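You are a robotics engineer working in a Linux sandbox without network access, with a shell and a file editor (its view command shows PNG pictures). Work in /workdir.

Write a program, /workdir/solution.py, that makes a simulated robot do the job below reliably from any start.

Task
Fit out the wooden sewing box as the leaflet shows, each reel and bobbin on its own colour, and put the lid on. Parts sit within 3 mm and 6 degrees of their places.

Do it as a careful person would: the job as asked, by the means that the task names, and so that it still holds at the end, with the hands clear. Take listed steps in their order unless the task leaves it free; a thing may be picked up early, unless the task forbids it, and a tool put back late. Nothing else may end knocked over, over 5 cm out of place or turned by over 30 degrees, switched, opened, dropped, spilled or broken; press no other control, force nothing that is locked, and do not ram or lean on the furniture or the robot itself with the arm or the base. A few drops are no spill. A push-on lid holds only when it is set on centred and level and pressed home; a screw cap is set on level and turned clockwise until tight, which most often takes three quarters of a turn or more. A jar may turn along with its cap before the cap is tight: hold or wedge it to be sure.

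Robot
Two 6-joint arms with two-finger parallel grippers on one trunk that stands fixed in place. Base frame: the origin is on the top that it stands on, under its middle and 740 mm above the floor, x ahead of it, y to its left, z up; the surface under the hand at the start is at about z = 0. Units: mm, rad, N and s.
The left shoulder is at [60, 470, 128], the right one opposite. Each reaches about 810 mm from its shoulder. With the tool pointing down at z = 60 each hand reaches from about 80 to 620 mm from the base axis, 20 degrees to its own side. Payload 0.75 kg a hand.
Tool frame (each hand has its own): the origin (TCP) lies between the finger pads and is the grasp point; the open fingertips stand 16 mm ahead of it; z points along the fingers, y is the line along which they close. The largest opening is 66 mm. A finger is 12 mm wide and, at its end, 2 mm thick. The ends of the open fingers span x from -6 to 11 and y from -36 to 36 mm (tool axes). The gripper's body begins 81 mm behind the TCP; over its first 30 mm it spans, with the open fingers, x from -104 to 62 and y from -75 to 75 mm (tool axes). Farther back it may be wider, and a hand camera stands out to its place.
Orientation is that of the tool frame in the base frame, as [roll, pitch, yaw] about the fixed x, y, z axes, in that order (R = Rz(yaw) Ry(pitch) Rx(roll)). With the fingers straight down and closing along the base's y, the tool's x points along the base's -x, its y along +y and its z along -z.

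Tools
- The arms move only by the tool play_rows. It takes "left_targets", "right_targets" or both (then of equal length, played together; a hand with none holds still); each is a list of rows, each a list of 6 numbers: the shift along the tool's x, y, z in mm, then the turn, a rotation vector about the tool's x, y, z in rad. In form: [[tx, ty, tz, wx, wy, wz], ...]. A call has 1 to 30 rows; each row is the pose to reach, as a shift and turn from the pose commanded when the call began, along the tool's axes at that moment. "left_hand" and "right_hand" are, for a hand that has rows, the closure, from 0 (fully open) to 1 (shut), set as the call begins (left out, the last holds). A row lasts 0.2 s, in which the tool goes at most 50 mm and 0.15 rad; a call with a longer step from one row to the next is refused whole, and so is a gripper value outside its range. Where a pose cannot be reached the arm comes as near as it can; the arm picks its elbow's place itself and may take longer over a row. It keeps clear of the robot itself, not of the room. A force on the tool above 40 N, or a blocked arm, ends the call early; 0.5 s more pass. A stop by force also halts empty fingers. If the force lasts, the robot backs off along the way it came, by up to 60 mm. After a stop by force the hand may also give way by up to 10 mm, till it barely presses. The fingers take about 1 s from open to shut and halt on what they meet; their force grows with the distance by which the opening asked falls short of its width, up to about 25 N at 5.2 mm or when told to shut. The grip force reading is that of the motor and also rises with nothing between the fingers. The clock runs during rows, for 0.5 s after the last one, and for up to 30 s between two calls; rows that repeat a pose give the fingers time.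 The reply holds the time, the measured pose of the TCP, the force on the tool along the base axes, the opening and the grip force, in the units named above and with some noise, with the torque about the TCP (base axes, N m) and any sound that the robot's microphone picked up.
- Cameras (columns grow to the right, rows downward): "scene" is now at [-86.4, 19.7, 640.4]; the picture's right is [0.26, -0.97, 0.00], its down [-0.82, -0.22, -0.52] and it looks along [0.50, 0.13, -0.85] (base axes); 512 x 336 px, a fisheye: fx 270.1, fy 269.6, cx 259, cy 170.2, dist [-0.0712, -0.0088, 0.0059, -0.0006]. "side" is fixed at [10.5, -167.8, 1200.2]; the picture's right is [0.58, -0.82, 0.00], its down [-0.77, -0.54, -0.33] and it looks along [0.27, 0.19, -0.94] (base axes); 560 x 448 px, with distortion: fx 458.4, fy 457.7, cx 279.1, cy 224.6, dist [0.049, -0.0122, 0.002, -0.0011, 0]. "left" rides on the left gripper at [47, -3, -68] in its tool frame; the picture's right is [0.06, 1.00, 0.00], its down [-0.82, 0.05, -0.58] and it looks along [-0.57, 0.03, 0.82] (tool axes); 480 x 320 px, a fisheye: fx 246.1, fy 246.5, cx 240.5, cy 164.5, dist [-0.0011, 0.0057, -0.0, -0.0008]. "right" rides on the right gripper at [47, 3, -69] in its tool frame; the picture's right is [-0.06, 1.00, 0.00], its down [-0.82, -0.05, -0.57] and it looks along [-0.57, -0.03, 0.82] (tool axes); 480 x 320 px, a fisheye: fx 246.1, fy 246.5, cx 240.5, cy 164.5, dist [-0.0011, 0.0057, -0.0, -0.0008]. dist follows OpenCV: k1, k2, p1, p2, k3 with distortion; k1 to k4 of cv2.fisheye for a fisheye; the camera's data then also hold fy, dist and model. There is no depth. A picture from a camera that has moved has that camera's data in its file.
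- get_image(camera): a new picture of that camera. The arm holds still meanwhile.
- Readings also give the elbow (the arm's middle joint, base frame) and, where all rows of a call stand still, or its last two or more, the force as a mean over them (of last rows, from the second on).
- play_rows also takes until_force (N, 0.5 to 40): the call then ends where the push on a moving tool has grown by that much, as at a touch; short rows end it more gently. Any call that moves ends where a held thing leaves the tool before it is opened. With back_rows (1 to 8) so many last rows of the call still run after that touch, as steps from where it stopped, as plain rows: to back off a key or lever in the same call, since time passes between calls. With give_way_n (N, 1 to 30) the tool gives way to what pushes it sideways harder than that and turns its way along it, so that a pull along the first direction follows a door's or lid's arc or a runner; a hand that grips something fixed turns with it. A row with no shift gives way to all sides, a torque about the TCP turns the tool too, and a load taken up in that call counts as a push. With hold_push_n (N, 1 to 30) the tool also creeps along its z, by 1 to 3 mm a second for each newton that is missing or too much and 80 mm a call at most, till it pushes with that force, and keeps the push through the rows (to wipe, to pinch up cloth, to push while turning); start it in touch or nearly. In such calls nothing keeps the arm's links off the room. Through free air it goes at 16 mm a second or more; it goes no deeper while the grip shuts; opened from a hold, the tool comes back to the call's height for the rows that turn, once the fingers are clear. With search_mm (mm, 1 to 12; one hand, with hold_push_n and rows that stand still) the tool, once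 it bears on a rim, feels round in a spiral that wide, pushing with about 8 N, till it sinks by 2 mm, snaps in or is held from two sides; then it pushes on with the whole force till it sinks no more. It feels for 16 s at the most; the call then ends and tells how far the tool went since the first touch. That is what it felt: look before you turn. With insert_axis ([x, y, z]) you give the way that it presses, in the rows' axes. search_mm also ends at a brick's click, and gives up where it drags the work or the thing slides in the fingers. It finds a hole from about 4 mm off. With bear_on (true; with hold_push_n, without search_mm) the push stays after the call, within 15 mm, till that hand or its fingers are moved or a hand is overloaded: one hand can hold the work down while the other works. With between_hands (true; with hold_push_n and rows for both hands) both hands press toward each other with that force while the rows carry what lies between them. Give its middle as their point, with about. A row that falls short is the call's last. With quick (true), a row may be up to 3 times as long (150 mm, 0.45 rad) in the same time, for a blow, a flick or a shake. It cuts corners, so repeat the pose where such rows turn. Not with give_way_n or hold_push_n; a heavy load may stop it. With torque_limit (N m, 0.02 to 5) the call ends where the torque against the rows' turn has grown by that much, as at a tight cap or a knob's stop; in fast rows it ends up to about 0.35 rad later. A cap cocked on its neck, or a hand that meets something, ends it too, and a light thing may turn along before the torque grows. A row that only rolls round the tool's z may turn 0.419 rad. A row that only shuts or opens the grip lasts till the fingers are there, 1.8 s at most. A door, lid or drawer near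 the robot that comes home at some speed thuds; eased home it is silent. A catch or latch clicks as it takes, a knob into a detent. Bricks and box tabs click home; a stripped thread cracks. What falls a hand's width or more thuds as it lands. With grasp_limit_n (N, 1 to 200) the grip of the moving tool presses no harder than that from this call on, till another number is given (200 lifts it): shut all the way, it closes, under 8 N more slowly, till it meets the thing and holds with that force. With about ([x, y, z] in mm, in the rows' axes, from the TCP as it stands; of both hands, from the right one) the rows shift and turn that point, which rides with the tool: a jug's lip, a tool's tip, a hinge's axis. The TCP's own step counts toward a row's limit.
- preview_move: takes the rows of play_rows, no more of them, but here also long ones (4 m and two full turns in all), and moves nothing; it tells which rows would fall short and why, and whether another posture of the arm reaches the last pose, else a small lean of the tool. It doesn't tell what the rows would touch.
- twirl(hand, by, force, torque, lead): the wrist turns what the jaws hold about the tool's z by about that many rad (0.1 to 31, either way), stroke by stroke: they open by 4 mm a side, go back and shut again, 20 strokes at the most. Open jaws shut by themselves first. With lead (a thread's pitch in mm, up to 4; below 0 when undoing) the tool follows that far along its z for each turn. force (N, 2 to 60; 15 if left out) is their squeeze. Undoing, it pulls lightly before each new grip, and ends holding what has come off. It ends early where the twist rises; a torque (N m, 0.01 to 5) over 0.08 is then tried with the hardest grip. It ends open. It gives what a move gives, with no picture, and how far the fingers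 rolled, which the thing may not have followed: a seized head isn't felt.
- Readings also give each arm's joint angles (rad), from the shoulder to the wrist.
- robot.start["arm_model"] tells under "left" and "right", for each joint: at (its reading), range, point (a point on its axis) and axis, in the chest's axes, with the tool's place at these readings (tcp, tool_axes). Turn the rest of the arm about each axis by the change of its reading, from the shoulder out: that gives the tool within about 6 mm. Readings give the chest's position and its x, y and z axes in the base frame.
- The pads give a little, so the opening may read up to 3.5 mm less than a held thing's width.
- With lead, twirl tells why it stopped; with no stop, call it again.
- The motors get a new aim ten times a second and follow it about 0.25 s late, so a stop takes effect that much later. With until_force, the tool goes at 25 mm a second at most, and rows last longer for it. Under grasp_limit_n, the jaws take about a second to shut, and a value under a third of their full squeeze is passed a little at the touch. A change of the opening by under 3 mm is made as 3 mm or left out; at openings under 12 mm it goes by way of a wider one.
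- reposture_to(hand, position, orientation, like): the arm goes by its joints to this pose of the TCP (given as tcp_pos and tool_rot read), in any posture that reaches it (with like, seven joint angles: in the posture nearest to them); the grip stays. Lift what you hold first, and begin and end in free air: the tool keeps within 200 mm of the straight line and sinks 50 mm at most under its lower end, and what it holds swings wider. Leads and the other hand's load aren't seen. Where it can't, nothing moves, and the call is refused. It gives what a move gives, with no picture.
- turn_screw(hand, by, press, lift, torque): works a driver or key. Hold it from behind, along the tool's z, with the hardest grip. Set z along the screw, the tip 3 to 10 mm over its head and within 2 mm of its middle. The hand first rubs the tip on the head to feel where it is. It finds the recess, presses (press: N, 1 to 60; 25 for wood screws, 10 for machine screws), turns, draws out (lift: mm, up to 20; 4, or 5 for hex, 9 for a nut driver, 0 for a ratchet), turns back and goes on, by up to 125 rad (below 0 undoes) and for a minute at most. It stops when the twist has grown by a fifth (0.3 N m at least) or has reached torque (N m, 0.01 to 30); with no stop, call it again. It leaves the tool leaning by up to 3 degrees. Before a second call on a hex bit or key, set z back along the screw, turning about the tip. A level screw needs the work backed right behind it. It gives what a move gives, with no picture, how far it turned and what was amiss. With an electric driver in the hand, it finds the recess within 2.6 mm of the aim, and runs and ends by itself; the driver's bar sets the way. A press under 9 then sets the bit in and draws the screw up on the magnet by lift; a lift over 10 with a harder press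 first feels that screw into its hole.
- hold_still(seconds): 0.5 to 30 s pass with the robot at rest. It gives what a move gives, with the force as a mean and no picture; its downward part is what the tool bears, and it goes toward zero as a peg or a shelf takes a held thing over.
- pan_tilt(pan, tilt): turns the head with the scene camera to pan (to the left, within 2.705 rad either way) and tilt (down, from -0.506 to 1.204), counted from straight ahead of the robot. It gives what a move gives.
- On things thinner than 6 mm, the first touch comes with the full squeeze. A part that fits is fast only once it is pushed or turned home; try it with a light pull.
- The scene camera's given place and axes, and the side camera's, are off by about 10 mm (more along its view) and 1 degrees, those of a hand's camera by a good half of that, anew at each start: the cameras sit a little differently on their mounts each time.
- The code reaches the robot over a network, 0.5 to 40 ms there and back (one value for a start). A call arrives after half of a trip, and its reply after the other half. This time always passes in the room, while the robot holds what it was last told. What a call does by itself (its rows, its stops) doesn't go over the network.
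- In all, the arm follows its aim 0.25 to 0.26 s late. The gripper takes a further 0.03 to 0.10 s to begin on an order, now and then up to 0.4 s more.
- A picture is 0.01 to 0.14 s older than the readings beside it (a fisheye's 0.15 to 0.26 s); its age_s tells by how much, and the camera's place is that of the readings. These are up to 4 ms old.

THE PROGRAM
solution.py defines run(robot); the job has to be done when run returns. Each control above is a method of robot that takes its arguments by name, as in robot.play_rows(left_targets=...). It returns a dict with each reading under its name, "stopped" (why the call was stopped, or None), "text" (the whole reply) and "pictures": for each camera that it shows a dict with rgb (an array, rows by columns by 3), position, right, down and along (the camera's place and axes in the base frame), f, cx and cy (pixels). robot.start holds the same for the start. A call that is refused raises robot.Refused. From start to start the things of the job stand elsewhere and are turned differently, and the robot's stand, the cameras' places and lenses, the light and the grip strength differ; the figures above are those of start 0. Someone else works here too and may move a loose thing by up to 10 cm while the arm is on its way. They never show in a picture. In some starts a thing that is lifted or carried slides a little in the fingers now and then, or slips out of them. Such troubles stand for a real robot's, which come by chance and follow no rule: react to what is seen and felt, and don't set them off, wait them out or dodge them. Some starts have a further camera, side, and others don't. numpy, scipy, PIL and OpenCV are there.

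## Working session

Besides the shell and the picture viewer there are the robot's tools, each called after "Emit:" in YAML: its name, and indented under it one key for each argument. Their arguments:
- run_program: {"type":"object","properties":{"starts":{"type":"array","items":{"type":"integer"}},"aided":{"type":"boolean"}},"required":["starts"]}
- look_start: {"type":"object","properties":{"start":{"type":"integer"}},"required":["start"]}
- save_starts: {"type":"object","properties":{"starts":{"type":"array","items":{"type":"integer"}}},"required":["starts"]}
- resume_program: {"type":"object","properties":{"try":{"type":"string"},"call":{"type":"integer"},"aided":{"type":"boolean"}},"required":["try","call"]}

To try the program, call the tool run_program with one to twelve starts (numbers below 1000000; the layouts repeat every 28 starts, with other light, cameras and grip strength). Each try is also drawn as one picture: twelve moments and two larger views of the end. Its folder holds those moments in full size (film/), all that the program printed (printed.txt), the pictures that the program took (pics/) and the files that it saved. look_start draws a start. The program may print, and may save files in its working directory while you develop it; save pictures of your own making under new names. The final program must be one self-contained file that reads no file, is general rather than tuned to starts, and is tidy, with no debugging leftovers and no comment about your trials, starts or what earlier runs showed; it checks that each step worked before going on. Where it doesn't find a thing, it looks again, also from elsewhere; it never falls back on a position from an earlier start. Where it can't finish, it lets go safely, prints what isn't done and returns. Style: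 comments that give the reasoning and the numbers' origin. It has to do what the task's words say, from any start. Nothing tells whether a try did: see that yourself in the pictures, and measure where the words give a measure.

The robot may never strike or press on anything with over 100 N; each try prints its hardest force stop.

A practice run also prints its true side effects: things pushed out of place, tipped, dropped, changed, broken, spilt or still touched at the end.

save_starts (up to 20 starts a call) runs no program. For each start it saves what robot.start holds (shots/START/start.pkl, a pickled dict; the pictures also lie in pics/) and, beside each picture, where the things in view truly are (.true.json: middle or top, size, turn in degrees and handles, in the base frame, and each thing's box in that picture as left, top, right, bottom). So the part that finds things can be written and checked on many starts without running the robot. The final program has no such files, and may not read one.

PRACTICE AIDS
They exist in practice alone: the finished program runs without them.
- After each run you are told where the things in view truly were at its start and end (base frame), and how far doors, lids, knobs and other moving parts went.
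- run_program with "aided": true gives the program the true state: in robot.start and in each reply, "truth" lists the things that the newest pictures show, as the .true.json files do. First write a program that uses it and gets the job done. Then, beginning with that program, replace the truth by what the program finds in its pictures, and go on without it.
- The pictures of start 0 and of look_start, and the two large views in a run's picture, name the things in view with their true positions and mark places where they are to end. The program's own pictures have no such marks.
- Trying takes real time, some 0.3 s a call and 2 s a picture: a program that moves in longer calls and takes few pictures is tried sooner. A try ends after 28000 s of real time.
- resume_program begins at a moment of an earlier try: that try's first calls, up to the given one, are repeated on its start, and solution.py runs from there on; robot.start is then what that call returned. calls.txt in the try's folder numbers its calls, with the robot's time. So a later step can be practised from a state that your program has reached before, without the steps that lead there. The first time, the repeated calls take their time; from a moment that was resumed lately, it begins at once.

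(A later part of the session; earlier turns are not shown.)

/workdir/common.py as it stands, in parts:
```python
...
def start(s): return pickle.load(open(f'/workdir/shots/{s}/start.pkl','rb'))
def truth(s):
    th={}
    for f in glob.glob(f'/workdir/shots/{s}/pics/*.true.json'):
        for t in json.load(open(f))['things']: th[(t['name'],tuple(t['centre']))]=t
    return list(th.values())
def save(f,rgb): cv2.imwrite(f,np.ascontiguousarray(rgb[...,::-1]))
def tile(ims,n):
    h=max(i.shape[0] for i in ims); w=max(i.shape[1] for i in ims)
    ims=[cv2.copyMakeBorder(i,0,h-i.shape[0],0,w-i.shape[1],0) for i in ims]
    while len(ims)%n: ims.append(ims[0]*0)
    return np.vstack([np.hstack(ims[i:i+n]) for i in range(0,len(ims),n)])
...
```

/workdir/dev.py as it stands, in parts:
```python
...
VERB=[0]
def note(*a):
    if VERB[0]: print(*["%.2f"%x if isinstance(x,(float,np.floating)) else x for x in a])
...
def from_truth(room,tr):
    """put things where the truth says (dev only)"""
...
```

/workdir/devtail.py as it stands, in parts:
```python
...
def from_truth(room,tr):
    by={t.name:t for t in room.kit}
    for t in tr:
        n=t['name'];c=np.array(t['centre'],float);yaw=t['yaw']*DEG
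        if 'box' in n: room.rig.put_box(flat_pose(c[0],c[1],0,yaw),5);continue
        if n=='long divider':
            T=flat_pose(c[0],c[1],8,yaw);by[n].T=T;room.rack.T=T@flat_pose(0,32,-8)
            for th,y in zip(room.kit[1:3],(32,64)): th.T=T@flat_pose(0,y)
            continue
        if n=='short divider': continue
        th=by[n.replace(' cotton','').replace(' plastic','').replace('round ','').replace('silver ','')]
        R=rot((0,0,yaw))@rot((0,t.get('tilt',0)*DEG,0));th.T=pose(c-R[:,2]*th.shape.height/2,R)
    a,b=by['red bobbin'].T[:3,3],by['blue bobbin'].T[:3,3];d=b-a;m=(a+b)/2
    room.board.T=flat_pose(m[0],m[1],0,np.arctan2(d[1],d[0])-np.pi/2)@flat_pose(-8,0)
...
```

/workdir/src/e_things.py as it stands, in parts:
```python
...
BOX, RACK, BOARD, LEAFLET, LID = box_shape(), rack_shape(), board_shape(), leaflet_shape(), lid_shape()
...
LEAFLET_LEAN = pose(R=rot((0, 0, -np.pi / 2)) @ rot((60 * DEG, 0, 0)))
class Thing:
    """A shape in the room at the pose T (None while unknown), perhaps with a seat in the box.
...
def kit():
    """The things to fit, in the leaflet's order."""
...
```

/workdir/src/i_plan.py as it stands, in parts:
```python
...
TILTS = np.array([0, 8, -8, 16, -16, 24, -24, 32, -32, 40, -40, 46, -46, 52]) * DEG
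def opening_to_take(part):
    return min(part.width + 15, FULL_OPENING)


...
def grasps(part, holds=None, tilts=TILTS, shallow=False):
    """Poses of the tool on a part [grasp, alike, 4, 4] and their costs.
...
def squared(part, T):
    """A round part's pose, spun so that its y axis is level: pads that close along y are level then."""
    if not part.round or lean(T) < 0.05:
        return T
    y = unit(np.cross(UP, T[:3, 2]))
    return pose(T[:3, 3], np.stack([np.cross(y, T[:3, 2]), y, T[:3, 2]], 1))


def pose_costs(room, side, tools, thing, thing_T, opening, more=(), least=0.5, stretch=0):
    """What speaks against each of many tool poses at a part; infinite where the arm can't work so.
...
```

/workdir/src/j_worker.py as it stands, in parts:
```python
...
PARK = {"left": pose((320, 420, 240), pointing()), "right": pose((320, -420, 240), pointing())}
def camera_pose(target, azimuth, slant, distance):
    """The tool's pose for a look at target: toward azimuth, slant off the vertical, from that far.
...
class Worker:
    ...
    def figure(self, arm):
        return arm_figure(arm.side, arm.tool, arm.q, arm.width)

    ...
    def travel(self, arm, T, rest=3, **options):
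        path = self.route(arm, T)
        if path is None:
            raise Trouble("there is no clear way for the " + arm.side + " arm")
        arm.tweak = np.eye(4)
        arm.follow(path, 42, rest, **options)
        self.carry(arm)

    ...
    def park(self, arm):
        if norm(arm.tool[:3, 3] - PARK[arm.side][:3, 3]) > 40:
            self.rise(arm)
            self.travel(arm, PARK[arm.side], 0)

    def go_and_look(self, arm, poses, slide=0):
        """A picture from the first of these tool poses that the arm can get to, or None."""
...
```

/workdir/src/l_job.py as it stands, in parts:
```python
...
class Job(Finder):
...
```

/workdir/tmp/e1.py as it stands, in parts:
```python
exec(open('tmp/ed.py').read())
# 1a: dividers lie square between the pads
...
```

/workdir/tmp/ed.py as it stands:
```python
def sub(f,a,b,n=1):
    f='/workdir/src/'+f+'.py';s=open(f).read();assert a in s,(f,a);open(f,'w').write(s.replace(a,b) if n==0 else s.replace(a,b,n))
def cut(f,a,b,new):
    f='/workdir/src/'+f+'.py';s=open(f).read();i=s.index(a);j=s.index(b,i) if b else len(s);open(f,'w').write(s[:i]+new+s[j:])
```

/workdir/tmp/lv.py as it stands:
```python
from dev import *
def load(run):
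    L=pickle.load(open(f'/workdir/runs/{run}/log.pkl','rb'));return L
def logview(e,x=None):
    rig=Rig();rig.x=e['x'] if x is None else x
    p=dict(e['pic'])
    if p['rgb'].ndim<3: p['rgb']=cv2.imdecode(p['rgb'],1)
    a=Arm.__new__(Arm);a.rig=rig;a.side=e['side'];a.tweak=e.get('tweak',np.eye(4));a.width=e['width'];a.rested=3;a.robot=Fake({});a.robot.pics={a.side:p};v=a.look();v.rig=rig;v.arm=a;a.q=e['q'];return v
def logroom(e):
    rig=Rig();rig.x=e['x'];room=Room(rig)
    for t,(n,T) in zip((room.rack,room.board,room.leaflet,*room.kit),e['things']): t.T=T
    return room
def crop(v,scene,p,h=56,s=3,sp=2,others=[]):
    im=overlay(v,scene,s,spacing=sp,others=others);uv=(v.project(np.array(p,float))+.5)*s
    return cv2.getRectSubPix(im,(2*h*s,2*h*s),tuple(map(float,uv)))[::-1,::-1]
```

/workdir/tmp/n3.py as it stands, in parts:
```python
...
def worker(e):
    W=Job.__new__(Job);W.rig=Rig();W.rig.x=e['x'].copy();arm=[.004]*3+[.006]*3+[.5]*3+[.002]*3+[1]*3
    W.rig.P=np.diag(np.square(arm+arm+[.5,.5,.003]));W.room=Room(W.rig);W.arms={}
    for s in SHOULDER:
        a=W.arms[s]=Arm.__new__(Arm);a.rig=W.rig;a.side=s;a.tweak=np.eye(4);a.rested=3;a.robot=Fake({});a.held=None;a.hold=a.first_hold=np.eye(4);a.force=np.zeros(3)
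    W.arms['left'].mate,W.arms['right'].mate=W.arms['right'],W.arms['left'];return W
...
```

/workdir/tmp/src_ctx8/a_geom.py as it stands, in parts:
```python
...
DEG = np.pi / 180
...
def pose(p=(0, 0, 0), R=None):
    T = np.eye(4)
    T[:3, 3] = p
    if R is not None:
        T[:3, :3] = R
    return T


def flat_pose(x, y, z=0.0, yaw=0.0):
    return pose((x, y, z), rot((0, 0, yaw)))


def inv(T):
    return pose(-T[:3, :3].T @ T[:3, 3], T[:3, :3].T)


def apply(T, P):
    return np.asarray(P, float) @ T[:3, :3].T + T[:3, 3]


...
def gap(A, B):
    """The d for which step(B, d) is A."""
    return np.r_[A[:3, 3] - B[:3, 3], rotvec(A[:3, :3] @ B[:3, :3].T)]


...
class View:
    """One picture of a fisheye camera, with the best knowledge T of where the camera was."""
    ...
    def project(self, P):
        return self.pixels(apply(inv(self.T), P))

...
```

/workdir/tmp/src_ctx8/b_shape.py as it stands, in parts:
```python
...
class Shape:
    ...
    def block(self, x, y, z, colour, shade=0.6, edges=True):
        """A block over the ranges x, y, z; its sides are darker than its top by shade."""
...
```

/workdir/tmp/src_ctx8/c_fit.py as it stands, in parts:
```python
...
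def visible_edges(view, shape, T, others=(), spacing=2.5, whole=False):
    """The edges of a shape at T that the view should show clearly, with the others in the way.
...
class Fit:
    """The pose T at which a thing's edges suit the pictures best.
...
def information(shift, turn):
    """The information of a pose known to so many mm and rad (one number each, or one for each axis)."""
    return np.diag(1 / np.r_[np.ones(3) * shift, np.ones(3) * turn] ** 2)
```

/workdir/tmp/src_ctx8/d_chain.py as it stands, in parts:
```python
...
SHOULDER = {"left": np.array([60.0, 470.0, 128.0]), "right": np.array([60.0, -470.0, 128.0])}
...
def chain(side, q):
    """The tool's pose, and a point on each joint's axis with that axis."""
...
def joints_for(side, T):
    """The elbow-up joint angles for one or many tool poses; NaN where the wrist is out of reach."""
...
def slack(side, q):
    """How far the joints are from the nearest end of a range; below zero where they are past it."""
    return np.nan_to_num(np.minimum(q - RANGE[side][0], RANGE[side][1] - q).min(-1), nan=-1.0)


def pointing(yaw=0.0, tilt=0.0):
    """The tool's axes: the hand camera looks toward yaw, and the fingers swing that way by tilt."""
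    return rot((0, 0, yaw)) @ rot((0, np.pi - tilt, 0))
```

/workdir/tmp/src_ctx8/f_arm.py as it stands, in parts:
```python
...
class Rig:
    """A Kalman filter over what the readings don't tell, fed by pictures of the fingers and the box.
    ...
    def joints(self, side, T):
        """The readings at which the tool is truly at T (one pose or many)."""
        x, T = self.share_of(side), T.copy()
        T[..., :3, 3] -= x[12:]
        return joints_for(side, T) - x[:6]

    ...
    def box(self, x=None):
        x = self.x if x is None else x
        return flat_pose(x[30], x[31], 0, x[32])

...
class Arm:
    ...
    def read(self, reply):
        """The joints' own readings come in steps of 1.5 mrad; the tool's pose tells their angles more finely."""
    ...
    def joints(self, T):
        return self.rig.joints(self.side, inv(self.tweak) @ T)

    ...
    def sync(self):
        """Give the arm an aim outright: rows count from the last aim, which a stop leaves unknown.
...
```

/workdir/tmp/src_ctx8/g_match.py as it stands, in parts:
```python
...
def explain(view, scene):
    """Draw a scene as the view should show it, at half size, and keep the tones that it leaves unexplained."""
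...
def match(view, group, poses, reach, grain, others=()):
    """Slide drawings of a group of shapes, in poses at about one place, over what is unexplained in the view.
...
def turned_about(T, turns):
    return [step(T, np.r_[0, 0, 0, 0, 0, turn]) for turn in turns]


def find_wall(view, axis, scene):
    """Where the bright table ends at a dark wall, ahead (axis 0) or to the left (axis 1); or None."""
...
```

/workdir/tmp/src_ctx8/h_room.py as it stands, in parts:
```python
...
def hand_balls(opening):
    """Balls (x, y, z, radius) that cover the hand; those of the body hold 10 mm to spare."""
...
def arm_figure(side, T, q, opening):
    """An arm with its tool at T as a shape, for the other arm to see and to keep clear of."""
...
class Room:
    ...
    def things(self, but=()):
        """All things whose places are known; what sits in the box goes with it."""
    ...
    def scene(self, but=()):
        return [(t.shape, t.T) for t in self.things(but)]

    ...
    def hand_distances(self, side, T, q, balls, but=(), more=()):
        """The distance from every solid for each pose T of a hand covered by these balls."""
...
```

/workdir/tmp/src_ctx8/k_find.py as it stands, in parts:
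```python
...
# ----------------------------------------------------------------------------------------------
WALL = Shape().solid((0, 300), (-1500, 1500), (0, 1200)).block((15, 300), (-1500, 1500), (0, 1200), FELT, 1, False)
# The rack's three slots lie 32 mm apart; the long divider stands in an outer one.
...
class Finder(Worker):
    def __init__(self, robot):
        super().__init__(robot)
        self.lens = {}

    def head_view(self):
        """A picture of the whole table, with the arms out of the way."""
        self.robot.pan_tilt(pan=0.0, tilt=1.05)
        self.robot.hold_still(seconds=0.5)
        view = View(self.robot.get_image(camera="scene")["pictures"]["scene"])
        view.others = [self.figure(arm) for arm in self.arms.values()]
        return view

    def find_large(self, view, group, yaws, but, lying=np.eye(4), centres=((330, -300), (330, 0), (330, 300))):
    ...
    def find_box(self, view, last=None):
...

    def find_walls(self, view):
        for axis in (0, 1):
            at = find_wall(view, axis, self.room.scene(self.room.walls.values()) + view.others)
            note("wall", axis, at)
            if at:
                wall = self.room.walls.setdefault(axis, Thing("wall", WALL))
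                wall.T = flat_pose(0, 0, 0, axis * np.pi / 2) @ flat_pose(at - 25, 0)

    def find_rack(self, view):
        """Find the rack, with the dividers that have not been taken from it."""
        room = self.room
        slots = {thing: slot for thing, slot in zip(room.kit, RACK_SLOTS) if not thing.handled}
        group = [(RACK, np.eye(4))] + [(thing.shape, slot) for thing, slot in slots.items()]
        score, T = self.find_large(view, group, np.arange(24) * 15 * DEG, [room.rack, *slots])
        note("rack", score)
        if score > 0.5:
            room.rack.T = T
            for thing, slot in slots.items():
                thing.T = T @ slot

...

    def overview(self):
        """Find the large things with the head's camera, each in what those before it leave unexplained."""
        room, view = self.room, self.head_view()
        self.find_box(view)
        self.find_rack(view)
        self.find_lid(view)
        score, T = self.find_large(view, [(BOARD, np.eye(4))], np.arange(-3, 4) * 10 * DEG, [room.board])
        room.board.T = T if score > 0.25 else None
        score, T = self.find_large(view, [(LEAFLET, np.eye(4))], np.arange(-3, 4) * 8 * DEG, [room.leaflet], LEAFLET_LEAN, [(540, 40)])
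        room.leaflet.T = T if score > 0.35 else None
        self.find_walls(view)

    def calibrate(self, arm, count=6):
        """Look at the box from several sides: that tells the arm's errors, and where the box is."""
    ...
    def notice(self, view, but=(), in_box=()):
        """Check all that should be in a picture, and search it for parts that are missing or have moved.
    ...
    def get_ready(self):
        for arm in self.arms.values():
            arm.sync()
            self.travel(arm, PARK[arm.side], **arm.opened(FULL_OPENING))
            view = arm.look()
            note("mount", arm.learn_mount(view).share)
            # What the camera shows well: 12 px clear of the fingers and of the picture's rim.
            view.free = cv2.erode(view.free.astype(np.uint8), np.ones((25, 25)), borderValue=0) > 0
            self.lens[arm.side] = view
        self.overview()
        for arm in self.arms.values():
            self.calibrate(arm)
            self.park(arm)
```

```bash
cd /workdir && for p in "29 73 92" "42 101 116" "52 134 146" "44 206 216"; do set -- $p; echo == $1; awk -v a=$2 -v b=$3 '$1>=a && $1<=b' runs/027_start$1/notes.txt | grep -v "large\| off \| load \|check.* 0\.[789]" | cut -c1-120; done
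```

```text
== 29
 73 sits short divider 94 0.77 0.51 0.24
 75 sits long divider 117 0.79 0.86 0.49
 75 sits short divider 109 0.66 0.27 0.38
 75 sits short divider 110 0.70 0.38 0.05
 75 == yellow reel left seat 1.17 [556.8 307.9  -0. ] 0.02
 76 check thimble 0.56 0.63
 76 refit yellow reel 230 0.68 [-2.3 -5.  -0.9]
 77 refit yellow reel 313 0.04 [ 1.8 -0.9  1.5]
 77 grasp [ 0.2  0.2 -0.6] 0.00
 77 TROUBLE the fingers missed the yellow reel
 79 check thimble 0.55 0.65
 80 study yellow reel [0. 0. 0.] 0.02 [554.6 302.8  -0.9]
 80 TROUBLE the yellow reel is not to be found
 81 found yellow reel 0.77 [570. 361.  22.] 0.02
 81 sweep left 50.85 0.90
 81 == yellow reel left seat 0.55 [570.2 361.6  -0. ] 0.02
 82 refit yellow reel 200 0.81 [-0.5 -1.1 -2.6]
 83 refit yellow reel 255 0.79 [-0.6 -0.7 -1. ]
 83 grasp [-0.   0.2 -0.7] 26.80
 84 spin 0.35 [0.3]
 85 arrive [(867, (0.82))]
 86 attempts 1
 87 sits yellow reel 229 0.64 0.32 0.93
 87 == green reel left seat 1.43 [220.8 505.8   0.1] 0.01
 87 refused the hand would come too near to the robot
 87 == green reel left seat 1.48 [220.8 505.8   0.1] 0.01
 88 refit green reel 246 0.93 [-3.3 -1.1  0.3]
 89 refit green reel 309 0.81 [ 0.1 -0.6 -0.1]
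 89 grasp [-0.   0.4 -1. ] 26.80
 90 spin 0.60 [0.6]
 91 arrive [(502, (0.82))]
 92 attempts 1
== 42
101 arrive [(948, (0.87))]
102 attempts 1
103 sits yellow reel 167 0.85 0.37 0.32
103 == green reel left seat 3.58 [344.1 557.3   0. ] 0.03
104 refit green reel 160 0.91 [-0.6 -0.7  0.8]
105 refit green reel 218 0.00 [ 1.3 -0.9 -0.2]
105 grasp [-0.2  0.3 -0.4] 0.00
105 TROUBLE the fingers missed the green reel
108 study green reel [0. 0. 0.] 0.03 [343.5 556.5   0.8]
108 TROUBLE the green reel is not to be found
109 found green reel 0.86 [304. 588.  22.] 0.00
109 sweep left 48.80 0.90
109 == green reel left table 10.18 [304.3 587.8   0.1] 0.00
110 refit green reel 190 0.79 [-0.3  0.   1.2]
111 refit green reel 184 0.84 [ 0.1 -0.3 -0.1]
111 grasp [-1.7  0.  -1.1] 27.00
112 spin 0.15 [0.1]
114 == green reel right seat 0.43 [440.3 -22.1   0.2] 0.00
115 refit green reel 245 0.90 [-0.3 -0.1 -0. ]
116 refit green reel 311 0.81 [-0.6 -0.1 -0.5]
116 grasp [ 0.2 -0.6 -3.2] 27.30
== 52
134 sits red bobbin 50 0.32 0.45 0.07
135 sits red bobbin 3 1.00 0.35 0.16
136 sits red bobbin 48 0.94 0.58 0.06
136 == tape measure left seat 13.00 [187.  290.5   0.5] 0.00
137 refit tape measure 253 0.80 [0.3 0.5 1. ]
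138 refit tape measure 217 0.05 [-0.  -2.8  1. ]
138 grasp [-0.3 -0.2  0.1] 0.00
138 TROUBLE the fingers missed the tape measure
141 study tape measure [0. 0. 0.] 0.01 [187.2 291.    1.5]
141 TROUBLE the tape measure is not to be found
142 found tape measure 0.91 [155. 354.  11.] 0.03
142 sweep left 53.15 0.85
142 == tape measure left seat 13.28 [155.1 353.9   0.1] 0.03
142 refused the hand would come too near to the robot
142 == tape measure left seat 13.94 [155.1 353.9   0.1] 0.03
143 refit tape measure 254 0.87 [ 0.2 -0.9  2. ]
144 refit tape measure 217 0.62 [ 0.1 -0.1 -0.5]
144 grasp [-0.2  0.4 -0.8] 47.60
145 spin 16.13 [16.1 19.6 19.8 26.1 27.6 25.9]
146 arrive [(411, (0.82))]
== 44
206 sits yellow bobbin 66 0.24 0.83 1.31
207 sits yellow bobbin 66 0.41 0.91 0.91
208 sits yellow bobbin 78 0.50 0.62 0.32
208 sits green bobbin 52 0.65 0.89 1.60
208 sits blue bobbin 74 0.84 0.47 1.38
208 sits red bobbin 63 0.75 0.97 1.47
208 sits tape measure 181 0.75 1.27 2.09
208 sits needle case 60 0.77 0.76 1.07
208 sits thimble 93 0.87 1.37 2.84
208 sits pincushion 172 0.71 1.88 0.66
208 == lid right seat 0.72 [ 444.3 -382.4    0. ] 0.00
209 refit lid 458 0.96 [ 0.6 -0.1  2.5]
210 refit lid 392 0.01 [ 1.  -0.5  0.3]
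210 grasp [-0.   0.2 -0.4] 0.00
210 TROUBLE the fingers missed the lid
210 == lid right seat 0.69 [ 444.8 -382.5    2.5] 0.00
211 refit lid 339 0.98 [-15.1  -0.3  -0.7]
212 refit lid 385 0.85 [ 0.1 -1.2  0.7]
212 grasp [-0.6 -1.1 -1.1] 26.90
213 spin 0.00 [0.]
215 helper None
216 helper 0.73
```

```bash
cd /workdir && awk '/== lid/{p=1} p' runs/027_start39/notes.txt | cut -c1-120 | awk '/ load /{l=$3" "$4; next} / off /{print $0, "|", l; next} {print}' | head -52; echo; awk '/== lid/{p=1} p' runs/027_start42/notes.txt | cut -c1-120 | awk '/ load /{l=$3" "$4; next} / off /{print $0, "|", l; next} {print}' | head -32
```

```text
183 == lid right seat 1.44 [ 447.9 -392.3    0. ] 0.00
184 large lid 40 0.69 0.63 295 0.95 [0.7 2. ]
184 refit lid 481 0.94 [-0.1 -0.   1.1]
185 refit lid 437 0.88 [-0.1 -0.1 -0. ]
185 grasp [-0.2 -0.3 -0.4] 27.20
186 spin 0.89 [0.9]
188 helper 0.63
190 arrive [(428, (0.61)), (417, (0.63))]
190 box 0.80
190 calibrate left None
190 calibrate left None
191 calibrate left (1109, (0.68), 0)
191 spin 0.90 [0.9]
193 helper 0.64
195 arrive [(435, (0.58)), (372, (0.69))]
197 off [-1.2  0.6 12.4] [ 0.2  0.3 -0.5] [ 5.9 11.9 -1.7] | 920 0.80
199 off [0.5 1.  5.7] [ 0.  -0.6 -0. ] [ 0.6  4.  -0.5] | 863 0.78
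201 off [ 0.  -0.5 21.6] [ 0.  -0.1  0.1] [ 3.7  6.4 -0.7] | 938 0.88
203 off [ 0.8  0.  11.4] [-0.3 -0.7  0. ] [0.5 1.2 0.3] | 926 0.86
205 off [-0.6 -1.2 14.2] [-0.1  0.1 -0.5] [1.2 3.  1.1] | 921 0.84
207 off [ 0.7 -1.   3.8] [-1.8 -0.1  0.1] [1.6 4.1 6.8] | 826 0.76
209 off [-1.4 -2.  15.2] [-0.1 -0.1 -0.4] [0.4 1.4 1.8] | 917 0.84
211 off [ 0.8 -1.4  4.2] [-1.9 -0.   0.3] [2.  3.3 9.2] | 827 0.75
213 off [-0.8 -0.4 17.7] [-0.2 -0.1 -0.2] [4.3 9.5 0. ] | 934 0.86
215 off [ 2.1 -1.  16.9] [-0.4 -0.8 -0.3] [-0.6 -2.8 -0.8] | 985 0.82
217 off [-0.3  0.  15.6] [0.1 0.2 0.1] [-0.2  0.3  1.9] | 946 0.85
219 off [-0.5 -0.1  2.5] [ 0.8 -0.3 -0.4] [-4.9 -9.3 -2.5] | 790 0.79
221 off [-1.1  1.4 13.7] [0.4 0.1 0.1] [1.6 3.2 1.1] | 936 0.80
223 off [ 1.5 -0.3  4. ] [-0.  -1.4 -0.1] [1.8 7.8 4.9] | 806 0.79
225 off [-0.5  1.1 14.6] [ 0.2 -0.4  0.1] [0.9 1.  1.2] | 958 0.82
227 off [1.5 0.8 6.9] [ 1.3 -1.1 -0.3] [-1.3  2.  11.3] | 864 0.85
229 off [-0.   0.7 15.1] [ 0.4 -0.4  0.3] [ 4.5 11.6  0. ] | 931 0.83
231 off [-0.  -2.3 14.5] [-0.1 -0.5  0. ] [-3.4 -7.4 -5.5] | 911 0.87
233 off [-1.1  1.  13.5] [ 0.1  0.  -0. ] [-0.4 -0.7 -0.6] | 910 0.84
235 off [1.3 2.  6.8] [ 1.7 -1.3 -0. ] [-2.8  4.7  7.7] | 842 0.85
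235 TROUBLE the lid would not go in
236 spin 1.85 [1.8]
238 helper 0.74
240 arrive [(428, (0.61)), (428, (0.74))]
242 off [ 0.4 -0.7 15.4] [-0.3 -0.   0.1] [ 4.7 11.   0.1] | 902 0.87
244 off [ 1.2 -0.3 10.5] [-0.2 -0.5  0. ] [1.7 3.2 0.8] | 896 0.85
246 off [-0.7  0.5 16.3] [-0.1  0.1 -0.2] [0.5 0.6 0.7] | 929 0.86
248 off [ 1.7 -0.2  3.8] [-0.  -1.4 -0.2] [ 4.2  9.6 12.2] | 789 0.80
250 off [ 0.5 -1.1 15.4] [ 0.1 -0.5  0.1] [0.6 1.6 1.3] | 905 0.88
252 off [ 1.2 -1.1  3.5] [ 0.5 -0.3  0.1] [ 0.4 -1.9  3. ] | 790 0.76
254 off [-0.2  1.3 15.5] [ 0.2 -0.1 -0.4] [ 3.5  8.8 -0.9] | 951 0.84
256 off [ 1.7 -0.1 11.9] [-0.3 -0.8  0.1] [ 0.9  3.5 -0.6] | 905 0.85
258 off [ 1.  -0.4 15.2] [-0.   0.1 -0.2] [1.3 2.8 1.6] | 906 0.86
260 off [1.2 0.  4. ] [ 0.1 -1.2  0. ] [-1.  -0.9  3.9] | 790 0.72
262 off [-0.3 -0.1 13.8] [-0.1 -0.  -0.1] [1.3 2.9 1.2] | 903 0.87
264 off [ 0.1 -0.5  0.9] [-0.1 -0.2  0.1] [ 2.7 10.4  4.9] | 736 0.72
264 off [ 0.1 -0.5  0.9] [-0.1 -0.2  0.1] [ 2.7 10.4  4.9] | 736 0.72

224 == lid right seat 0.82 [ 303.8 -377.6    0. ] 0.00
225 refit lid 438 0.97 [0.3 0.7 0.5]
226 refit lid 369 0.95 [-0.3  0.3 -0.5]
226 grasp [-0.4  0.   0.6] 27.30
227 spin 4.32 [4.3]
229 helper 0.66
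231 arrive [(348, (0.68))]
233 off [ 0.6 -0.1 16.6] [-0.1 -0.1 -0. ] [ 6.  13.6  0.6] | 945 0.85
235 off [ 0.5 -0.6  3.3] [-0.   0.4  0. ] [-0.7 -1.5 -3.1] | 805 0.84
237 off [ 0.4 -0.  13.3] [-0.  -0.3  0.2] [ 0.  -0.8  0.5] | 960 0.80
239 off [-0.2 -1.2  3.4] [-2.   0.1 -0.1] [1.3 8.8 8.9] | 836 0.82
241 off [-1.   0.  12.7] [-0.   0.3  0.2] [ 6.4 15.4  0.9] | 943 0.88
243 off [-0.7  0.7 12.8] [ 0.1  0.7 -0.1] [-3.4 -6.9 -5.4] | 946 0.88
245 off [ 0.3 -0.7 12.9] [-0.  -0.4  0.1] [ 5.8 14.8 -0.6] | 965 0.81
247 off [-1.2  0.4 10.8] [0.1 0.5 0. ] [ 0.7  3.4 -1.8] | 962 0.86
249 off [ 0.5  0.6 12.3] [-0.  -0.1 -0. ] [1.3 3.6 1.8] | 964 0.82
251 off [-0.6  0.2  3.7] [-0.1  1.4  0.1] [ 2.5 13.2 12. ] | 822 0.78
253 off [ 0.9 -0.8 10. ] [0.  0.8 0.3] [ 5.  11.9 -1.2] | 947 0.85
255 off [-0.5  0.3 19.8] [0.2 1.3 0.4] [-3.  -5.5 -5.6] | 960 0.86
257 off [ 1.6 -1.4  8.2] [-0.2 -0.5  0. ] [2.2 5.  0.6] | 940 0.86
259 off [-0.4 -0.   1.3] [-0.2 -0.   0.1] [-2.6 -3.5  0.3] | 769 0.79
259 off [-0.4 -0.   1.3] [-0.2 -0.   0.1] [-2.6 -3.5  0.3] | 769 0.79
261 off [-0.2 -0.   1.2] [-0.1  0.   0.1] [ 1.5  7.8 11.1] | 758 0.77
261 attempts 7
262 sits lid 192 0.65 1.17 0.07
264 sits lid 238 0.75 1.35 0.07
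```

```bash
cd /workdir && awk '/== long/{p=1} /sits long/{if(p)exit} p' runs/027_start41/notes.txt | cut -c1-120 | awk '/ load /{l=$0; sub(/.*load /,"",l); sub(/w [0-9.]*/,"",l); next} / off /{print $0, "|", l; next} {print}' | head -52
```

```text
 13 == long divider right seat 6.20 [ 370. -210.    8.] 0.00
 14 large rack 40 0.46 0.34 147 0.46 [18.8 -0.7]
 14 large rack 40 0.46 0.26 127 0.38 [35.  -0.9]
 14 large lid 40 0.58 0.63 200 0.97 [-0.3  0.9]
 14 refit long divider 50 0.44 [-0.2  0.3  0.1]
 15 refit long divider 53 0.60 [-0.  -0.3 -0.2]
 15 grasp [ 1.   0.2 -0. ] 2.70
 16 spin 1.50 [1.5]
 18 helper 0.85
 20 arrive [(781, (0.89)), (1283, (0.85))]
 22 off [ 1.4  0.5 61.6] [ 0.1 -0.7 -0.1] [0.9 2.7 3.5] | 253 0.39 0.39 [ 0.2  0.2  0.7 -0.1 -0.7 -0. ] 
 24 off [-1.5 -0.2 50.5] [-0.1  2.8 -0.1] [-0.2 -1.   2.3] | 279 0.58 0.58 [ 1.3  0.  -4.1  0.1  2.8  0.1] 
 26 off [-1.3  0.  60. ] [ 0.3 -0.5  0. ] [1.1 2.3 2. ] | 243 0.42 0.42 [ 0.7  0.   0.8 -0.1 -0.4 -0. ] 
 28 off [-1.1  0.2 48.8] [-0.   3.7  0.1] [1.5 5.  3.1] | 275 0.55 0.55 [ 1.2 -0.1 -5.6 -0.   3.7 -0. ] 
 30 off [-1.  -1.2 61.7] [0.1 0.2 0.3] [1.6 2.2 2.5] | 231 0.47 0.47 [ 0.9 -0.1  0.2 -0.   0.3 -0.2] 
 32 off [-2.6 -1.  49.9] [-0.3  3.1 -0.2] [-1.8 -5.2 -0.9] | 275 0.55 0.55 [ 1.4  0.1 -5.2  0.   3.1  0.2] 
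 34 off [-0.4  0.3 62.7] [-0.1  0.1  0.4] [0.3 2.7 2.1] | 227 0.44 0.44 [ 0.6 -0.1  0.1 -0.   0.2 -0.2] 
 36 off [-2.3 -0.2 50.7] [-0.3  3.5 -0.3] [-2.2 -8.7 -2.8] | 271 0.55 0.55 [ 0.9  0.1 -5.   0.2  3.4  0.3] 
 38 off [-2.7  0.1 62.1] [-0.2  0.1  0.4] [-1.3  1.2  2.2] | 227 0.45 0.45 [ 1.  -0.1 -0.1 -0.1 -0.  -0.2] 
 40 off [-3.3  1.4 52. ] [-0.1  3.2 -0.1] [-2.8 -9.7 -0.3] | 264 0.55 0.55 [ 0.3 -0.  -4.3  0.1  3.   0. ] 
 42 off [ 2.2  1.6 63.7] [ 0.2 -0.3  0.2] [0.7 2.4 2.6] | 217 0.45 0.45 [-1.6  0.1  0.7 -0.1 -0.2  0.1] 
 44 off [-2.4  1.2 52.8] [0.2 2.6 0.1] [-0.3 -1.7  0.3] | 253 0.42 0.42 [ 0.5  0.  -4.7 -0.2  2.6 -0.1] 
 46 off [-1.   0.2 63. ] [ 0.   0.2 -0.1] [ 3.3 11.7  0.4] | 219 0.44 0.44 [ 0.6 -0.1  0.4  0.2  0.3  0.1] 
 48 off [-0.2  1.6 59.7] [ 0.7 -0.5 -0. ] [-0.3 -2.  -0.7] | 223 0.44 0.44 [ 0.1  0.2  0.5 -0.  -0.5  0.1] 
 50 off [-0.3 -0.3 62.4] [-0.1  0.7  0.2] [ 0.3 -2.1  1.3] | 219 0.46 0.46 [-0.2 -0.1 -0.3  0.   0.5 -0.1] 
 52 off [-1.5  1.2 51. ] [-0.1  2.7  0.3] [1.1 3.8 3.1] | 266 0.54 0.54 [ 0.  -0.1 -4.   0.2  2.6 -0.2] 
 54 off [-0.6  0.4 63.6] [0.3 0.  0. ] [0.9 1.2 1.9] | 194 0.51 0.51 [ 0.6 -0.1 -0.2 -0.1  0.   0.1] 
 56 off [-1.9  0.6 51.1] [-0.   2.8  0.1] [ 0.3 -0.3  2. ] | 262 0.55 0.55 [-1.  -0.  -3.9  0.   2.9 -0.1] 
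 58 off [-1.   1.  62.4] [ 0.4  0.4 -0.1] [ 2.2 11.1  0.2] | 206 0.51 0.51 [ 0.2  0.1 -0.2 -0.   0.1  0.2] 
 60 off [-1.3  2.7 58.9] [ 1.  -0.6 -0.2] [0.7 0.1 0.5] | 213 0.49 0.49 [ 1.   0.1 -0.1 -0.  -0.5  0. ] 
 60 TROUBLE the long divider would not go in
 61 spin inf [1.3]
 63 helper 0.85
 65 arrive [(710, (0.91)), (1292, (0.85))]
 67 off [ 1.   1.  63.8] [ 0.3 -0.3 -0.3] [ 5.  11.2  0. ] | 220 0.52 0.52 [ 0.3 -0.2 -0.7  0.1  0.2 -0.1] 
 69 off [ 1.3  1.  59. ] [ 0.8 -0.7 -0. ] [2.1 6.8 1.8] | 234 0.47 0.47 [ 1.5 -0.1 -0.3  0.1  0.5 -0. ] 
 71 off [ 0.6  0.1 62.9] [-0.1  0.3 -0.1] [1.3 2.1 2.7] | 222 0.57 0.57 [ 0.2  0.1 -0.7 -0.1 -0.5 -0. ] 
 73 off [ 1.6  0.  51. ] [ 0.  -2.4  0.1] [1.4 2.9 3.1] | 266 0.48 0.48 [ 0.2  0.1 -4.5 -0.2  2.6  0. ] 
 75 off [11.2 -1.5 62. ] [-0.  -0.4 -0.3] [1.8 3.4 2.3] | 206 0.67 0.67 [ 8.7 -0.2 -6.6  0.1  0.3 -0.1] 
 77 off [-0.   1.5 47.9] [ 0.1 -0.4  0.2] [2.9 2.9 2.7] | 260 0.68 0.68 [-0.4  0.1 -0.8 -0.2  0.4  0.1] 
 79 off [ 0.3  0.7 41.7] [0.2 0.1 0. ] [-1.8 -3.7  1.5] | 257 0.75 0.75 [ 0.1  0.1 -0.  -0.1 -0.1  0. ] 
 79 off [ 0.3  0.7 41.7] [0.2 0.1 0. ] [-1.8 -3.7  1.5] | 257 0.75 0.75 [ 0.1  0.1 -0.  -0.1 -0.1  0. ] 
 81 off [-0.3  0.7 -0.3] [ 0.1  0.2 -0. ] [ 0.  -4.9  7.5] | 181 0.86 0.86 [-0.   0.1  0.1  0.1 -0.2  0.1] 
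 81 attempts 3
```

```bash
cd /workdir && cat > tmp/pl2.py <<'EOF'
from dev import *
ims=[]
for s,name in ((3,'thimble'),(15,'red reel'),(19,'needle case'),(23,'blue reel')):
    rig=Rig();room=Room(rig);from_truth(room,truth(s));room.kit[-1].T=flat_pose(350,-400,0,1)
    room.leaflet.T=flat_pose(545,50)@LEAFLET_LEAN
    for th in room.kit:
        if th.name==name: break
        th.seated=True
    part=th.shape;st=squared(part,th.T);b=inv(rig.box())
    print(s,name,th.middle,'axis',th.T[:3,2],'in box',apply(b,th.middle),b[:3,:3]@th.T[:3,2],'board',apply(inv(room.board.T),th.middle))
    for z in (.25,.5,.75):
      G,base=grasps(part,[(0,part.height*z)],np.r_[np.pi/2+TILTS,-np.pi/2+TILTS],part.width<25)
      for side in SHOULDER:
        T=(st@G).reshape(-1,4,4);q=rig.joints(side,T);ok=slack(side,q)>.02
        if ok.any():
            d=room.hand_distances(side,T[ok],q[ok],hand_balls(opening_to_take(part)),[th]).min(1);c=pose_costs(room,side,st@G,th,st,opening_to_take(part))
            print('  ',z,side,ok.sum(),'best clearance',d.max(),'cost',c.min())
    v=View(start(s)['pictures']['scene']);ims.append(cv2.resize(crop:=cv2.getRectSubPix(v.rgb,(130,100),tuple(map(float,v.project(th.middle)))),None,fx=4,fy=4,interpolation=cv2.INTER_CUBIC))
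save('tmp/o.png',tile(ims,2))
EOF
./py tmp/pl2.py
```

```text
3 thimble [382. 153.   9.] axis [ 0.87 -0.48 -0.09] in box [-159.75  104.5     9.  ] [ 0.53  0.84 -0.09] board [  36. -152.    9.]
   0.25 left 300 best clearance -0.70635986328125 cost inf
   0.25 right 50 best clearance -5.731670379638672 cost inf
   0.5 left 292 best clearance -0.9832673072814941 cost inf
   0.5 right 53 best clearance -4.642223358154297 cost inf
   0.75 left 288 best clearance -0.9364248514175415 cost inf
   0.75 right 55 best clearance -4.972082138061523 cost inf
15 red reel [462. 285.  14.] axis [-0.03 -1.    0.  ] in box [-241.56  131.51   14.  ] [ 1.   -0.07  0.  ] board [128.1  -59.03  14.  ]
   0.25 left 303 best clearance 0.3184242248535156 cost inf
   0.5 left 308 best clearance 0.4875640869140625 cost inf
   0.75 left 307 best clearance 0.673309326171875 cost 9.96633691306205
19 needle case [276. 205.   9.] axis [1. 0. 0.] in box [-165.77  -29.01    9.  ] [0.12 0.99 0.  ] board [ -70. -150.    9.]
   0.25 left 272 best clearance -0.22457504272460938 cost inf
   0.25 right 26 best clearance -18.22293758392334 cost inf
   0.5 left 286 best clearance -0.6584320068359375 cost inf
   0.5 right 24 best clearance -18.767284393310547 cost inf
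   0.75 left 292 best clearance -1.6798112392425537 cost inf
   0.75 right 26 best clearance -23.426235675811768 cost inf
23 blue reel [292. 208.  14.] axis [-1.  0.  0.] in box [-164.28   72.14   14.  ] [ 0.02 -1.    0.  ] board [ -54. -147.   14.]
   0.25 left 308 best clearance -4.169870376586914 cost inf
   0.25 right 23 best clearance -23.181459426879883 cost inf
   0.5 left 307 best clearance -4.245189666748047 cost inf
   0.5 right 22 best clearance -24.557852745056152 cost inf
   0.75 left 297 best clearance -4.245189666748047 cost inf
   0.75 right 25 best clearance -24.749829292297363 cost inf
```

View /workdir/tmp/o.png

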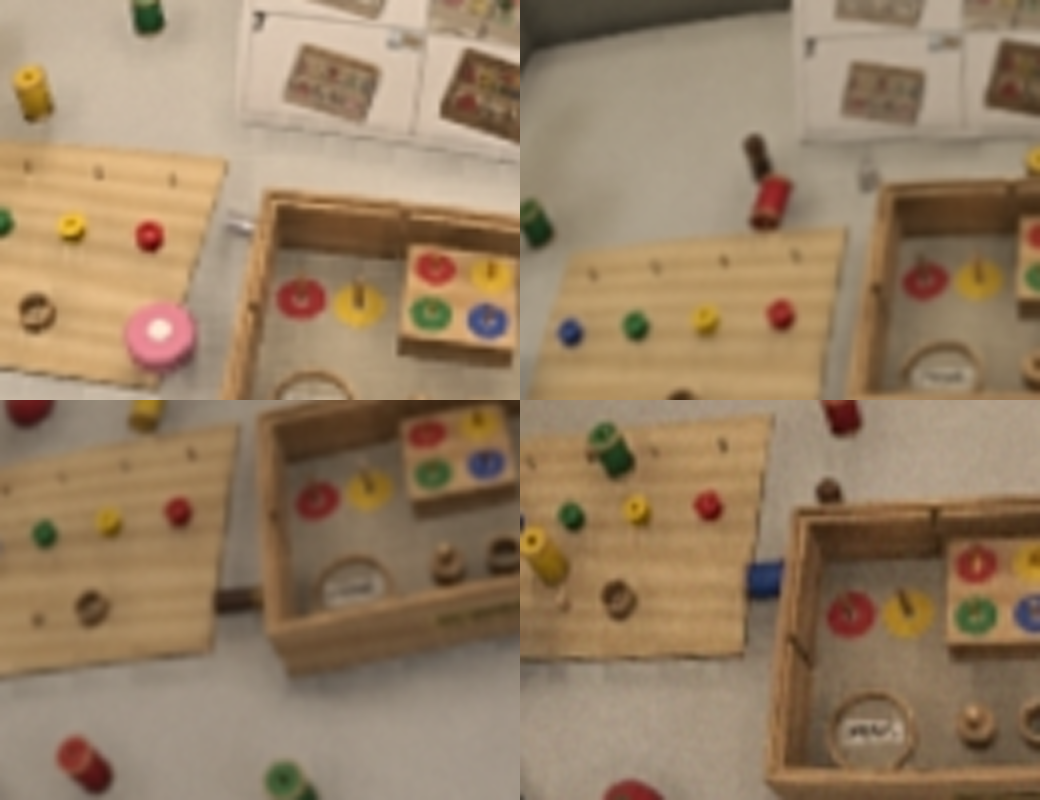

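```bash
cd /workdir && cat > tmp/q1.py <<'EOF'
exec(open('tmp/lv.py').read())
for r,name in (('027_start44','needle case'),('027_start39','yellow reel'),('027_start42','blue reel'),('027_start52','green reel'),('027_start49','thimble'),('026_start7','needle case')):
    L=load(r)['log'];e=[e for e in L if e['tag']==name][0];T=dict(e['things'])[name]
    tr=[t for x in L[:60] for t in x['truth'] if name.split()[0] in t['name'] and name.split()[-1] in t['name']][0]
    print(r,name,T[:3,2],np.degrees(np.arctan2(T[1,2],T[0,2])),tr)
EOF
./py tmp/q1.py
```

```text
027_start44 needle case [ 0.01  1.   -0.03] 89.18649422945855 {'name': 'needle case', 'centre': [414.0, 455.0, 9.0], 'size': [18.0, 18.0, 50.0], 'yaw': -1.0, 'tilt': 90, 'foot_top_z': [-2.0, 19.0]}
027_start39 yellow reel [0.05 1.   0.04] 87.39196715490412 {'name': 'yellow cotton reel', 'centre': [414.0, 521.0, 14.0], 'size': [28.0, 28.0, 44.0], 'yaw': 176.0, 'tilt': 90, 'foot_top_z': [-3.0, 31.0]}
027_start42 blue reel [ 0.99  0.02 -0.14] 1.0959786690111828 {'name': 'blue cotton reel', 'centre': [462.0, 363.0, 14.0], 'size': [28.0, 28.0, 44.0], 'yaw': 89.0, 'tilt': 90, 'foot_top_z': [-3.0, 31.0]}
027_start52 green reel [-0.04  1.   -0.02] 92.45618000061225 {'name': 'green cotton reel', 'centre': [443.0, 519.0, 14.0], 'size': [28.0, 28.0, 44.0], 'yaw': -177.0, 'tilt': 90, 'foot_top_z': [-3.0, 31.0]}
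027_start49 thimble [ 0.09 -0.99 -0.08] -84.5561551004583 {'name': 'silver thimble', 'centre': [341.0, 204.0, 9.0], 'size': [20.0, 20.0, 22.0], 'yaw': 179.0, 'tilt': 95, 'foot_top_z': [-4.0, 21.0]}
026_start7 needle case [1.   0.06 0.05] 3.730443493128586 {'name': 'needle case', 'centre': [212.0, 299.0, 9.0], 'size': [18.0, 18.0, 50.0], 'yaw': -84.0, 'tilt': 90, 'foot_top_z': [-4.0, 21.0]}
```

```bash
cd /workdir && sed -i "s/R=rot((0,0,yaw))@rot((0,t.get('tilt',0)\*DEG,0))/R=rot((0,0,yaw+np.pi\/2))@rot((0,t.get('tilt',0)*DEG,0))/" dev.py devtail.py && cat > tmp/e2.py <<'EOF'
exec(open('tmp/ed.py').read())
sub('k_find','.block((15, 300), (-1500','.block((6, 300), (-1500')
sub('k_find','''        self.lens = {}
''','''        self.lens, self.head_error = {}, np.eye(4)
''')
sub('k_find','''        view.others = [self.figure(arm) for arm in self.arms.values()]
        return view
''','''        view.T, view.others = self.head_error @ view.T, [self.figure(arm) for arm in self.arms.values()]
        return view

    def calibrate_head(self, view):
        """Put the head's camera right by the box, once the hands have measured where that is."""
        explain(view, view.others)
        for _, T in match(view, [(BOX, np.eye(4))], turned_about(self.rig.box(), (-0.03, 0, 0.03)), 60, 3)[:1]:
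            fit = Fit(lambda T: [visible_edges(view, BOX, T, view.others)], T, information(20, 0.015), (4, 3, 2, 2))
            note("head", fit.count, fit.share, gap(fit.T, self.rig.box()) * (1, 1, 1, 57, 57, 57))
            if fit.share > 0.6:
                self.head_error = self.rig.box() @ inv(fit.T)
                view.T = self.head_error @ view.T
''')
cut('k_find','    def find_walls','    def find_rack','''    def find_walls(self, view, margin):
        """Put the walls where the view shows them, less a margin. The left arm's foot takes up y to 572 mm."""
        walls = self.room.walls
        for axis in (0, 1):
            at = find_wall(view, axis, self.room.scene(walls.values()) + view.others)
            note("wall", axis, at)
            if at and (axis not in walls or -30 < at - walls[axis].T[axis, 3] < 110):
                wall = walls.setdefault(axis, Thing("wall", WALL))
                wall.T = flat_pose(0, 0, 0, axis * np.pi / 2) @ flat_pose(max(at - margin, 566), 0)

''')
cut('k_find','    def overview','        self.find_rack(view)\n        self.find_lid','''    def overview(self, view, margin):
        """Find the large things in the head's view, each in what those before it leave unexplained."""
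        room = self.room
''')
sub('k_find','''        self.find_walls(view)

''','''        self.find_walls(view, margin)

''')
cut('k_find','''        self.overview()
''',None,'''        # Till it is calibrated, the head's camera misplaces the walls by up to 45 mm; then by 20, a hand's by 6.
        view = self.head_view()
        self.find_box(view)
        self.overview(view, 45)
        for arm in self.arms.values():
            self.calibrate(arm)
            self.park(arm)
        self.calibrate_head(view)
        self.overview(view, 20)
        corner = self.go_and_look(self.arms["left"], [camera_pose(np.array([x, y, 0.0]), 0.8, 45 * DEG, 300)
                                                      for y in (560, 520, 470) for x in (560, 500)])
        if corner:
            self.find_walls(corner, 6)
            self.notice(corner)


''')
EOF
python tmp/e2.py; cat > tmp/h1.py <<'EOF'
exec(open('tmp/n3.py').read().split("if __name__")[0])
for r in sys.argv[1:]:
    D=load(r);L=D['log'];v=View.__new__(View);v.__dict__=D['head'][0];v.smooth=cv2.GaussianBlur(v.rgb.astype(np.float32),(0,0),.6)
    W=worker(L[15]);v.others=[arm_figure(s,PARK[s],joints_for(s,PARK[s]),66) for s in PARK];VERB[0]=1
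    W.calibrate_head(v);VERB[0]=0;W.overview(v,0);late=dict(L[-1]['things']);early=dict(L[3]['things']);lid=[e for e in L if e['tag']=='lid']
    if lid: late['lid']=dict(lid[1]['things'])['lid']
    print(r,[int(w.T[k,3]) for k,w in W.room.walls.items()],*['%s %s>%s'%(t.name,gap(early[t.name],late[t.name])[:2].round(),gap(t.T,late[t.name])[:2].round()) for t in (W.room.rack,W.room.board,W.room.leaflet,W.room.kit[-1]) if t.T is not None and late[t.name] is not None and early[t.name] is not None])
EOF
./py tmp/h1.py 027_start{34,46,29,30,44,42} 026_start{7,9,8}
```

```text
head 1197 0.87 [20.   -3.54 -2.1  -0.59 -0.73  0.45]
027_start34 [690, 600] rack [23. -3.]>[-1. -1.] board [15. -8.]>[ 3. -2.] leaflet [19.  6.]>[-1.  8.] lid [26. -8.]>[ 0. -2.]
head 788 0.76 [  2.53   5.07 -14.35  -0.09  -0.13  -0.3 ]
027_start46 [705, 597] rack [-6. 15.]>[4. 1.] board [-1. -2.]>[ 5. -2.] leaflet [0. 0.]>[16.  0.] lid [-8. 16.]>[-0.  0.]
head 647 0.74 [ 17.45   4.79 -22.55  -0.13   0.07  -0.82]
027_start29 [756, 657] rack [ 2. 12.]>[4. 2.] board [17. -7.]>[11. -1.] leaflet [ -3. -12.]>[ 9. -8.] lid [-7. 15.]>[-1.  3.]
head 1118 0.83 [-8.72  6.29 -5.09 -0.11 -0.06  0.03]
027_start30 [747, 645] rack [-13.  10.]>[-1.  2.] board [-11.  -5.]>[ 1. -9.] leaflet [-15.   5.]>[1. 3.] lid [-12.   8.]>[ 0. -2.]
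head 1257 0.87 [ 4.87 -6.04  3.6   0.29 -0.37 -1.09]
027_start44 [753, 597] rack [ 5. -6.]>[3. 2.] board [ 20. -14.]>[ 6. -8.] leaflet [0. 0.]>[-8. 10.] lid [  3. -13.]>[ 3. -1.]
head 1236 0.89 [ -2.04 -10.21  -1.55  -0.34   0.42  -0.14]
027_start42 [747, 648] rack [-1. -7.]>[1. 1.] board [  1. -14.]>[ 1. -2.] leaflet [0. 0.]>[8. 8.] lid [ -4. -11.]>[ 2. -1.]
head 1385 0.83 [ 8.93 15.75  3.97  0.41 -0.56  0.49]
026_start7 [753, 600] rack [15. 21.]>[1. 7.] board [15. 13.]>[ 3. -5.] leaflet [0. 0.]>[-18. -18.] lid [12. 16.]>[-4. -2.]
head 1179 0.86 [ 7.52 19.94 -1.21  1.02 -0.89  0.74]
026_start9 [699, 597] rack [ 6. 23.]>[-0. -1.] board [ 7. 22.]>[ 1. -0.] leaflet [0. 0.]>[ -8. -20.] lid [11. 26.]>[ 1. -4.]
head 827 0.77 [ -3.22 -16.   -15.79  -0.09   0.2    0.23]
026_start8 [741, 633] rack [-11. -13.]>[ 1. -1.] board [-18. -27.]>[-6. -5.] leaflet [0. 0.]>[24. 20.] lid [ -8. -13.]>[ 4. -9.]
```

```bash
cd /workdir && cat > tmp/e3.py <<'EOF'
exec(open('tmp/ed.py').read())
sub('k_find','''        room = self.room
        self.find_rack(view)
''','''        room = self.room
        for thing in (room.rack, room.board, room.leaflet, *room.kit):
            thing.T = None
        self.find_rack(view)
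''')
sub('k_find','self.overview(view, 20)','self.overview(view, 15)')
sub('k_find','then by 20, a hand','then by 15, a hand')
EOF
python tmp/e3.py; cat > exp40.py <<'EOF'
def run2(robot):
    J=Job(robot);a=J.arms['left'];a.sync();J.arms['right'].sync()
    rng=np.random.default_rng(1);out=[]
    J.travel(a,pose((340,470,200),pointing()))
    while len(out)<420:
        r=rng.uniform(115,260);b=rng.uniform(-1.3,1.0);z=rng.choice([15,25,40,70,110])
        p=SHOULDER['left']*(1,1,0)+(r*np.cos(b),r*np.sin(b),z)
        T=pose(p,pointing(rng.uniform(-np.pi,np.pi),rng.choice([0,0,8,-8,16,-16,24,-24,32,-32,46,-46])*DEG))
        q=joints_for('left',T)
        if slack('left',q)<.02: continue
        d=J.room.hand_distances('left',T[None],q[None],hand_balls(66),J.room.things()).min()
        if d<0: continue
        path=np.linspace(a.aim,q,8)[1:];back=inv(chain('left',a.aim)[0])
        rows=[gap(back@chain('left',x)[0],np.eye(4)).tolist() for x in path]
        try: t=robot.preview_move(left_targets=rows)['text']
        except robot.Refused as e: t='REF '+str(e)
        out.append((T,q,t))
    pickle.dump(out,open('prev.pkl','wb'))
EOF
./build exp40.py
```

```text
(no output)
```

Emit:
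run_program:
  starts: [0]
  aided: true

```text
start 0: the program ran to its end; ended at 12 s after 423 calls; force stops 0; side effects: none; picture: runs/028_start0/film.png
truly, at the start (base frame, mm): wooden sewing box middle [238.0, 85.0, 34.0], turned -5.0 degrees; long divider middle [296.0, -140.0, 30.0], turned -13.0 degrees; short divider middle [303.0, -109.0, 30.0], turned -13.0 degrees; short divider middle [310.0, -78.0, 30.0], turned -13.0 degrees; red cotton reel middle [151.0, 360.0, 22.0], turned -7.0 degrees; red plastic bobbin middle [354.0, 265.0, 21.0], turned -90.0 degrees; blue cotton reel middle [444.0, 389.0, 30.0], turned 32.0 degrees; blue plastic bobbin middle [354.0, 445.0, 21.0], turned -90.0 degrees; green cotton reel middle [229.0, 552.0, 22.0], turned -65.0 degrees; green plastic bobbin middle [354.0, 385.0, 21.0], turned -90.0 degrees; yellow cotton reel middle [560.0, 431.0, 22.0], turned 176.0 degrees; yellow plastic bobbin middle [354.0, 325.0, 21.0], turned -90.0 degrees; pincushion middle [282.0, 443.0, 26.0], turned -90.0 degrees; round tape measure middle [471.0, -34.0, 11.0], turned 32.0 degrees; silver thimble middle [292.0, 556.0, 11.0], turned -156.0 degrees; needle case middle [440.0, 257.0, 33.0], turned 51.0 degrees
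truly, at the end (base frame, mm): wooden sewing box middle [238.0, 85.0, 34.0], turned -5.0 degrees; long divider middle [296.0, -140.0, 30.0], turned -13.0 degrees; short divider middle [303.0, -109.0, 30.0], turned -13.0 degrees; short divider middle [310.0, -78.0, 30.0], turned -13.0 degrees; red cotton reel middle [151.0, 360.0, 22.0], turned -7.0 degrees; red plastic bobbin middle [354.0, 265.0, 21.0], turned -90.0 degrees; blue cotton reel middle [444.0, 389.0, 30.0], turned 32.0 degrees; blue plastic bobbin middle [354.0, 445.0, 21.0], turned -90.0 degrees; green cotton reel middle [229.0, 552.0, 22.0], turned -65.0 degrees; green plastic bobbin middle [354.0, 385.0, 21.0], turned -90.0 degrees; yellow cotton reel middle [560.0, 431.0, 22.0], turned 176.0 degrees; yellow plastic bobbin middle [354.0, 325.0, 21.0], turned -90.0 degrees; pincushion middle [282.0, 443.0, 26.0], turned -90.0 degrees; round tape measure middle [471.0, -34.0, 11.0], turned 32.0 degrees; silver thimble middle [292.0, 556.0, 11.0], turned -156.0 degrees; needle case middle [440.0, 257.0, 33.0], turned 51.0 degrees
cpu 1 pictures 0
```

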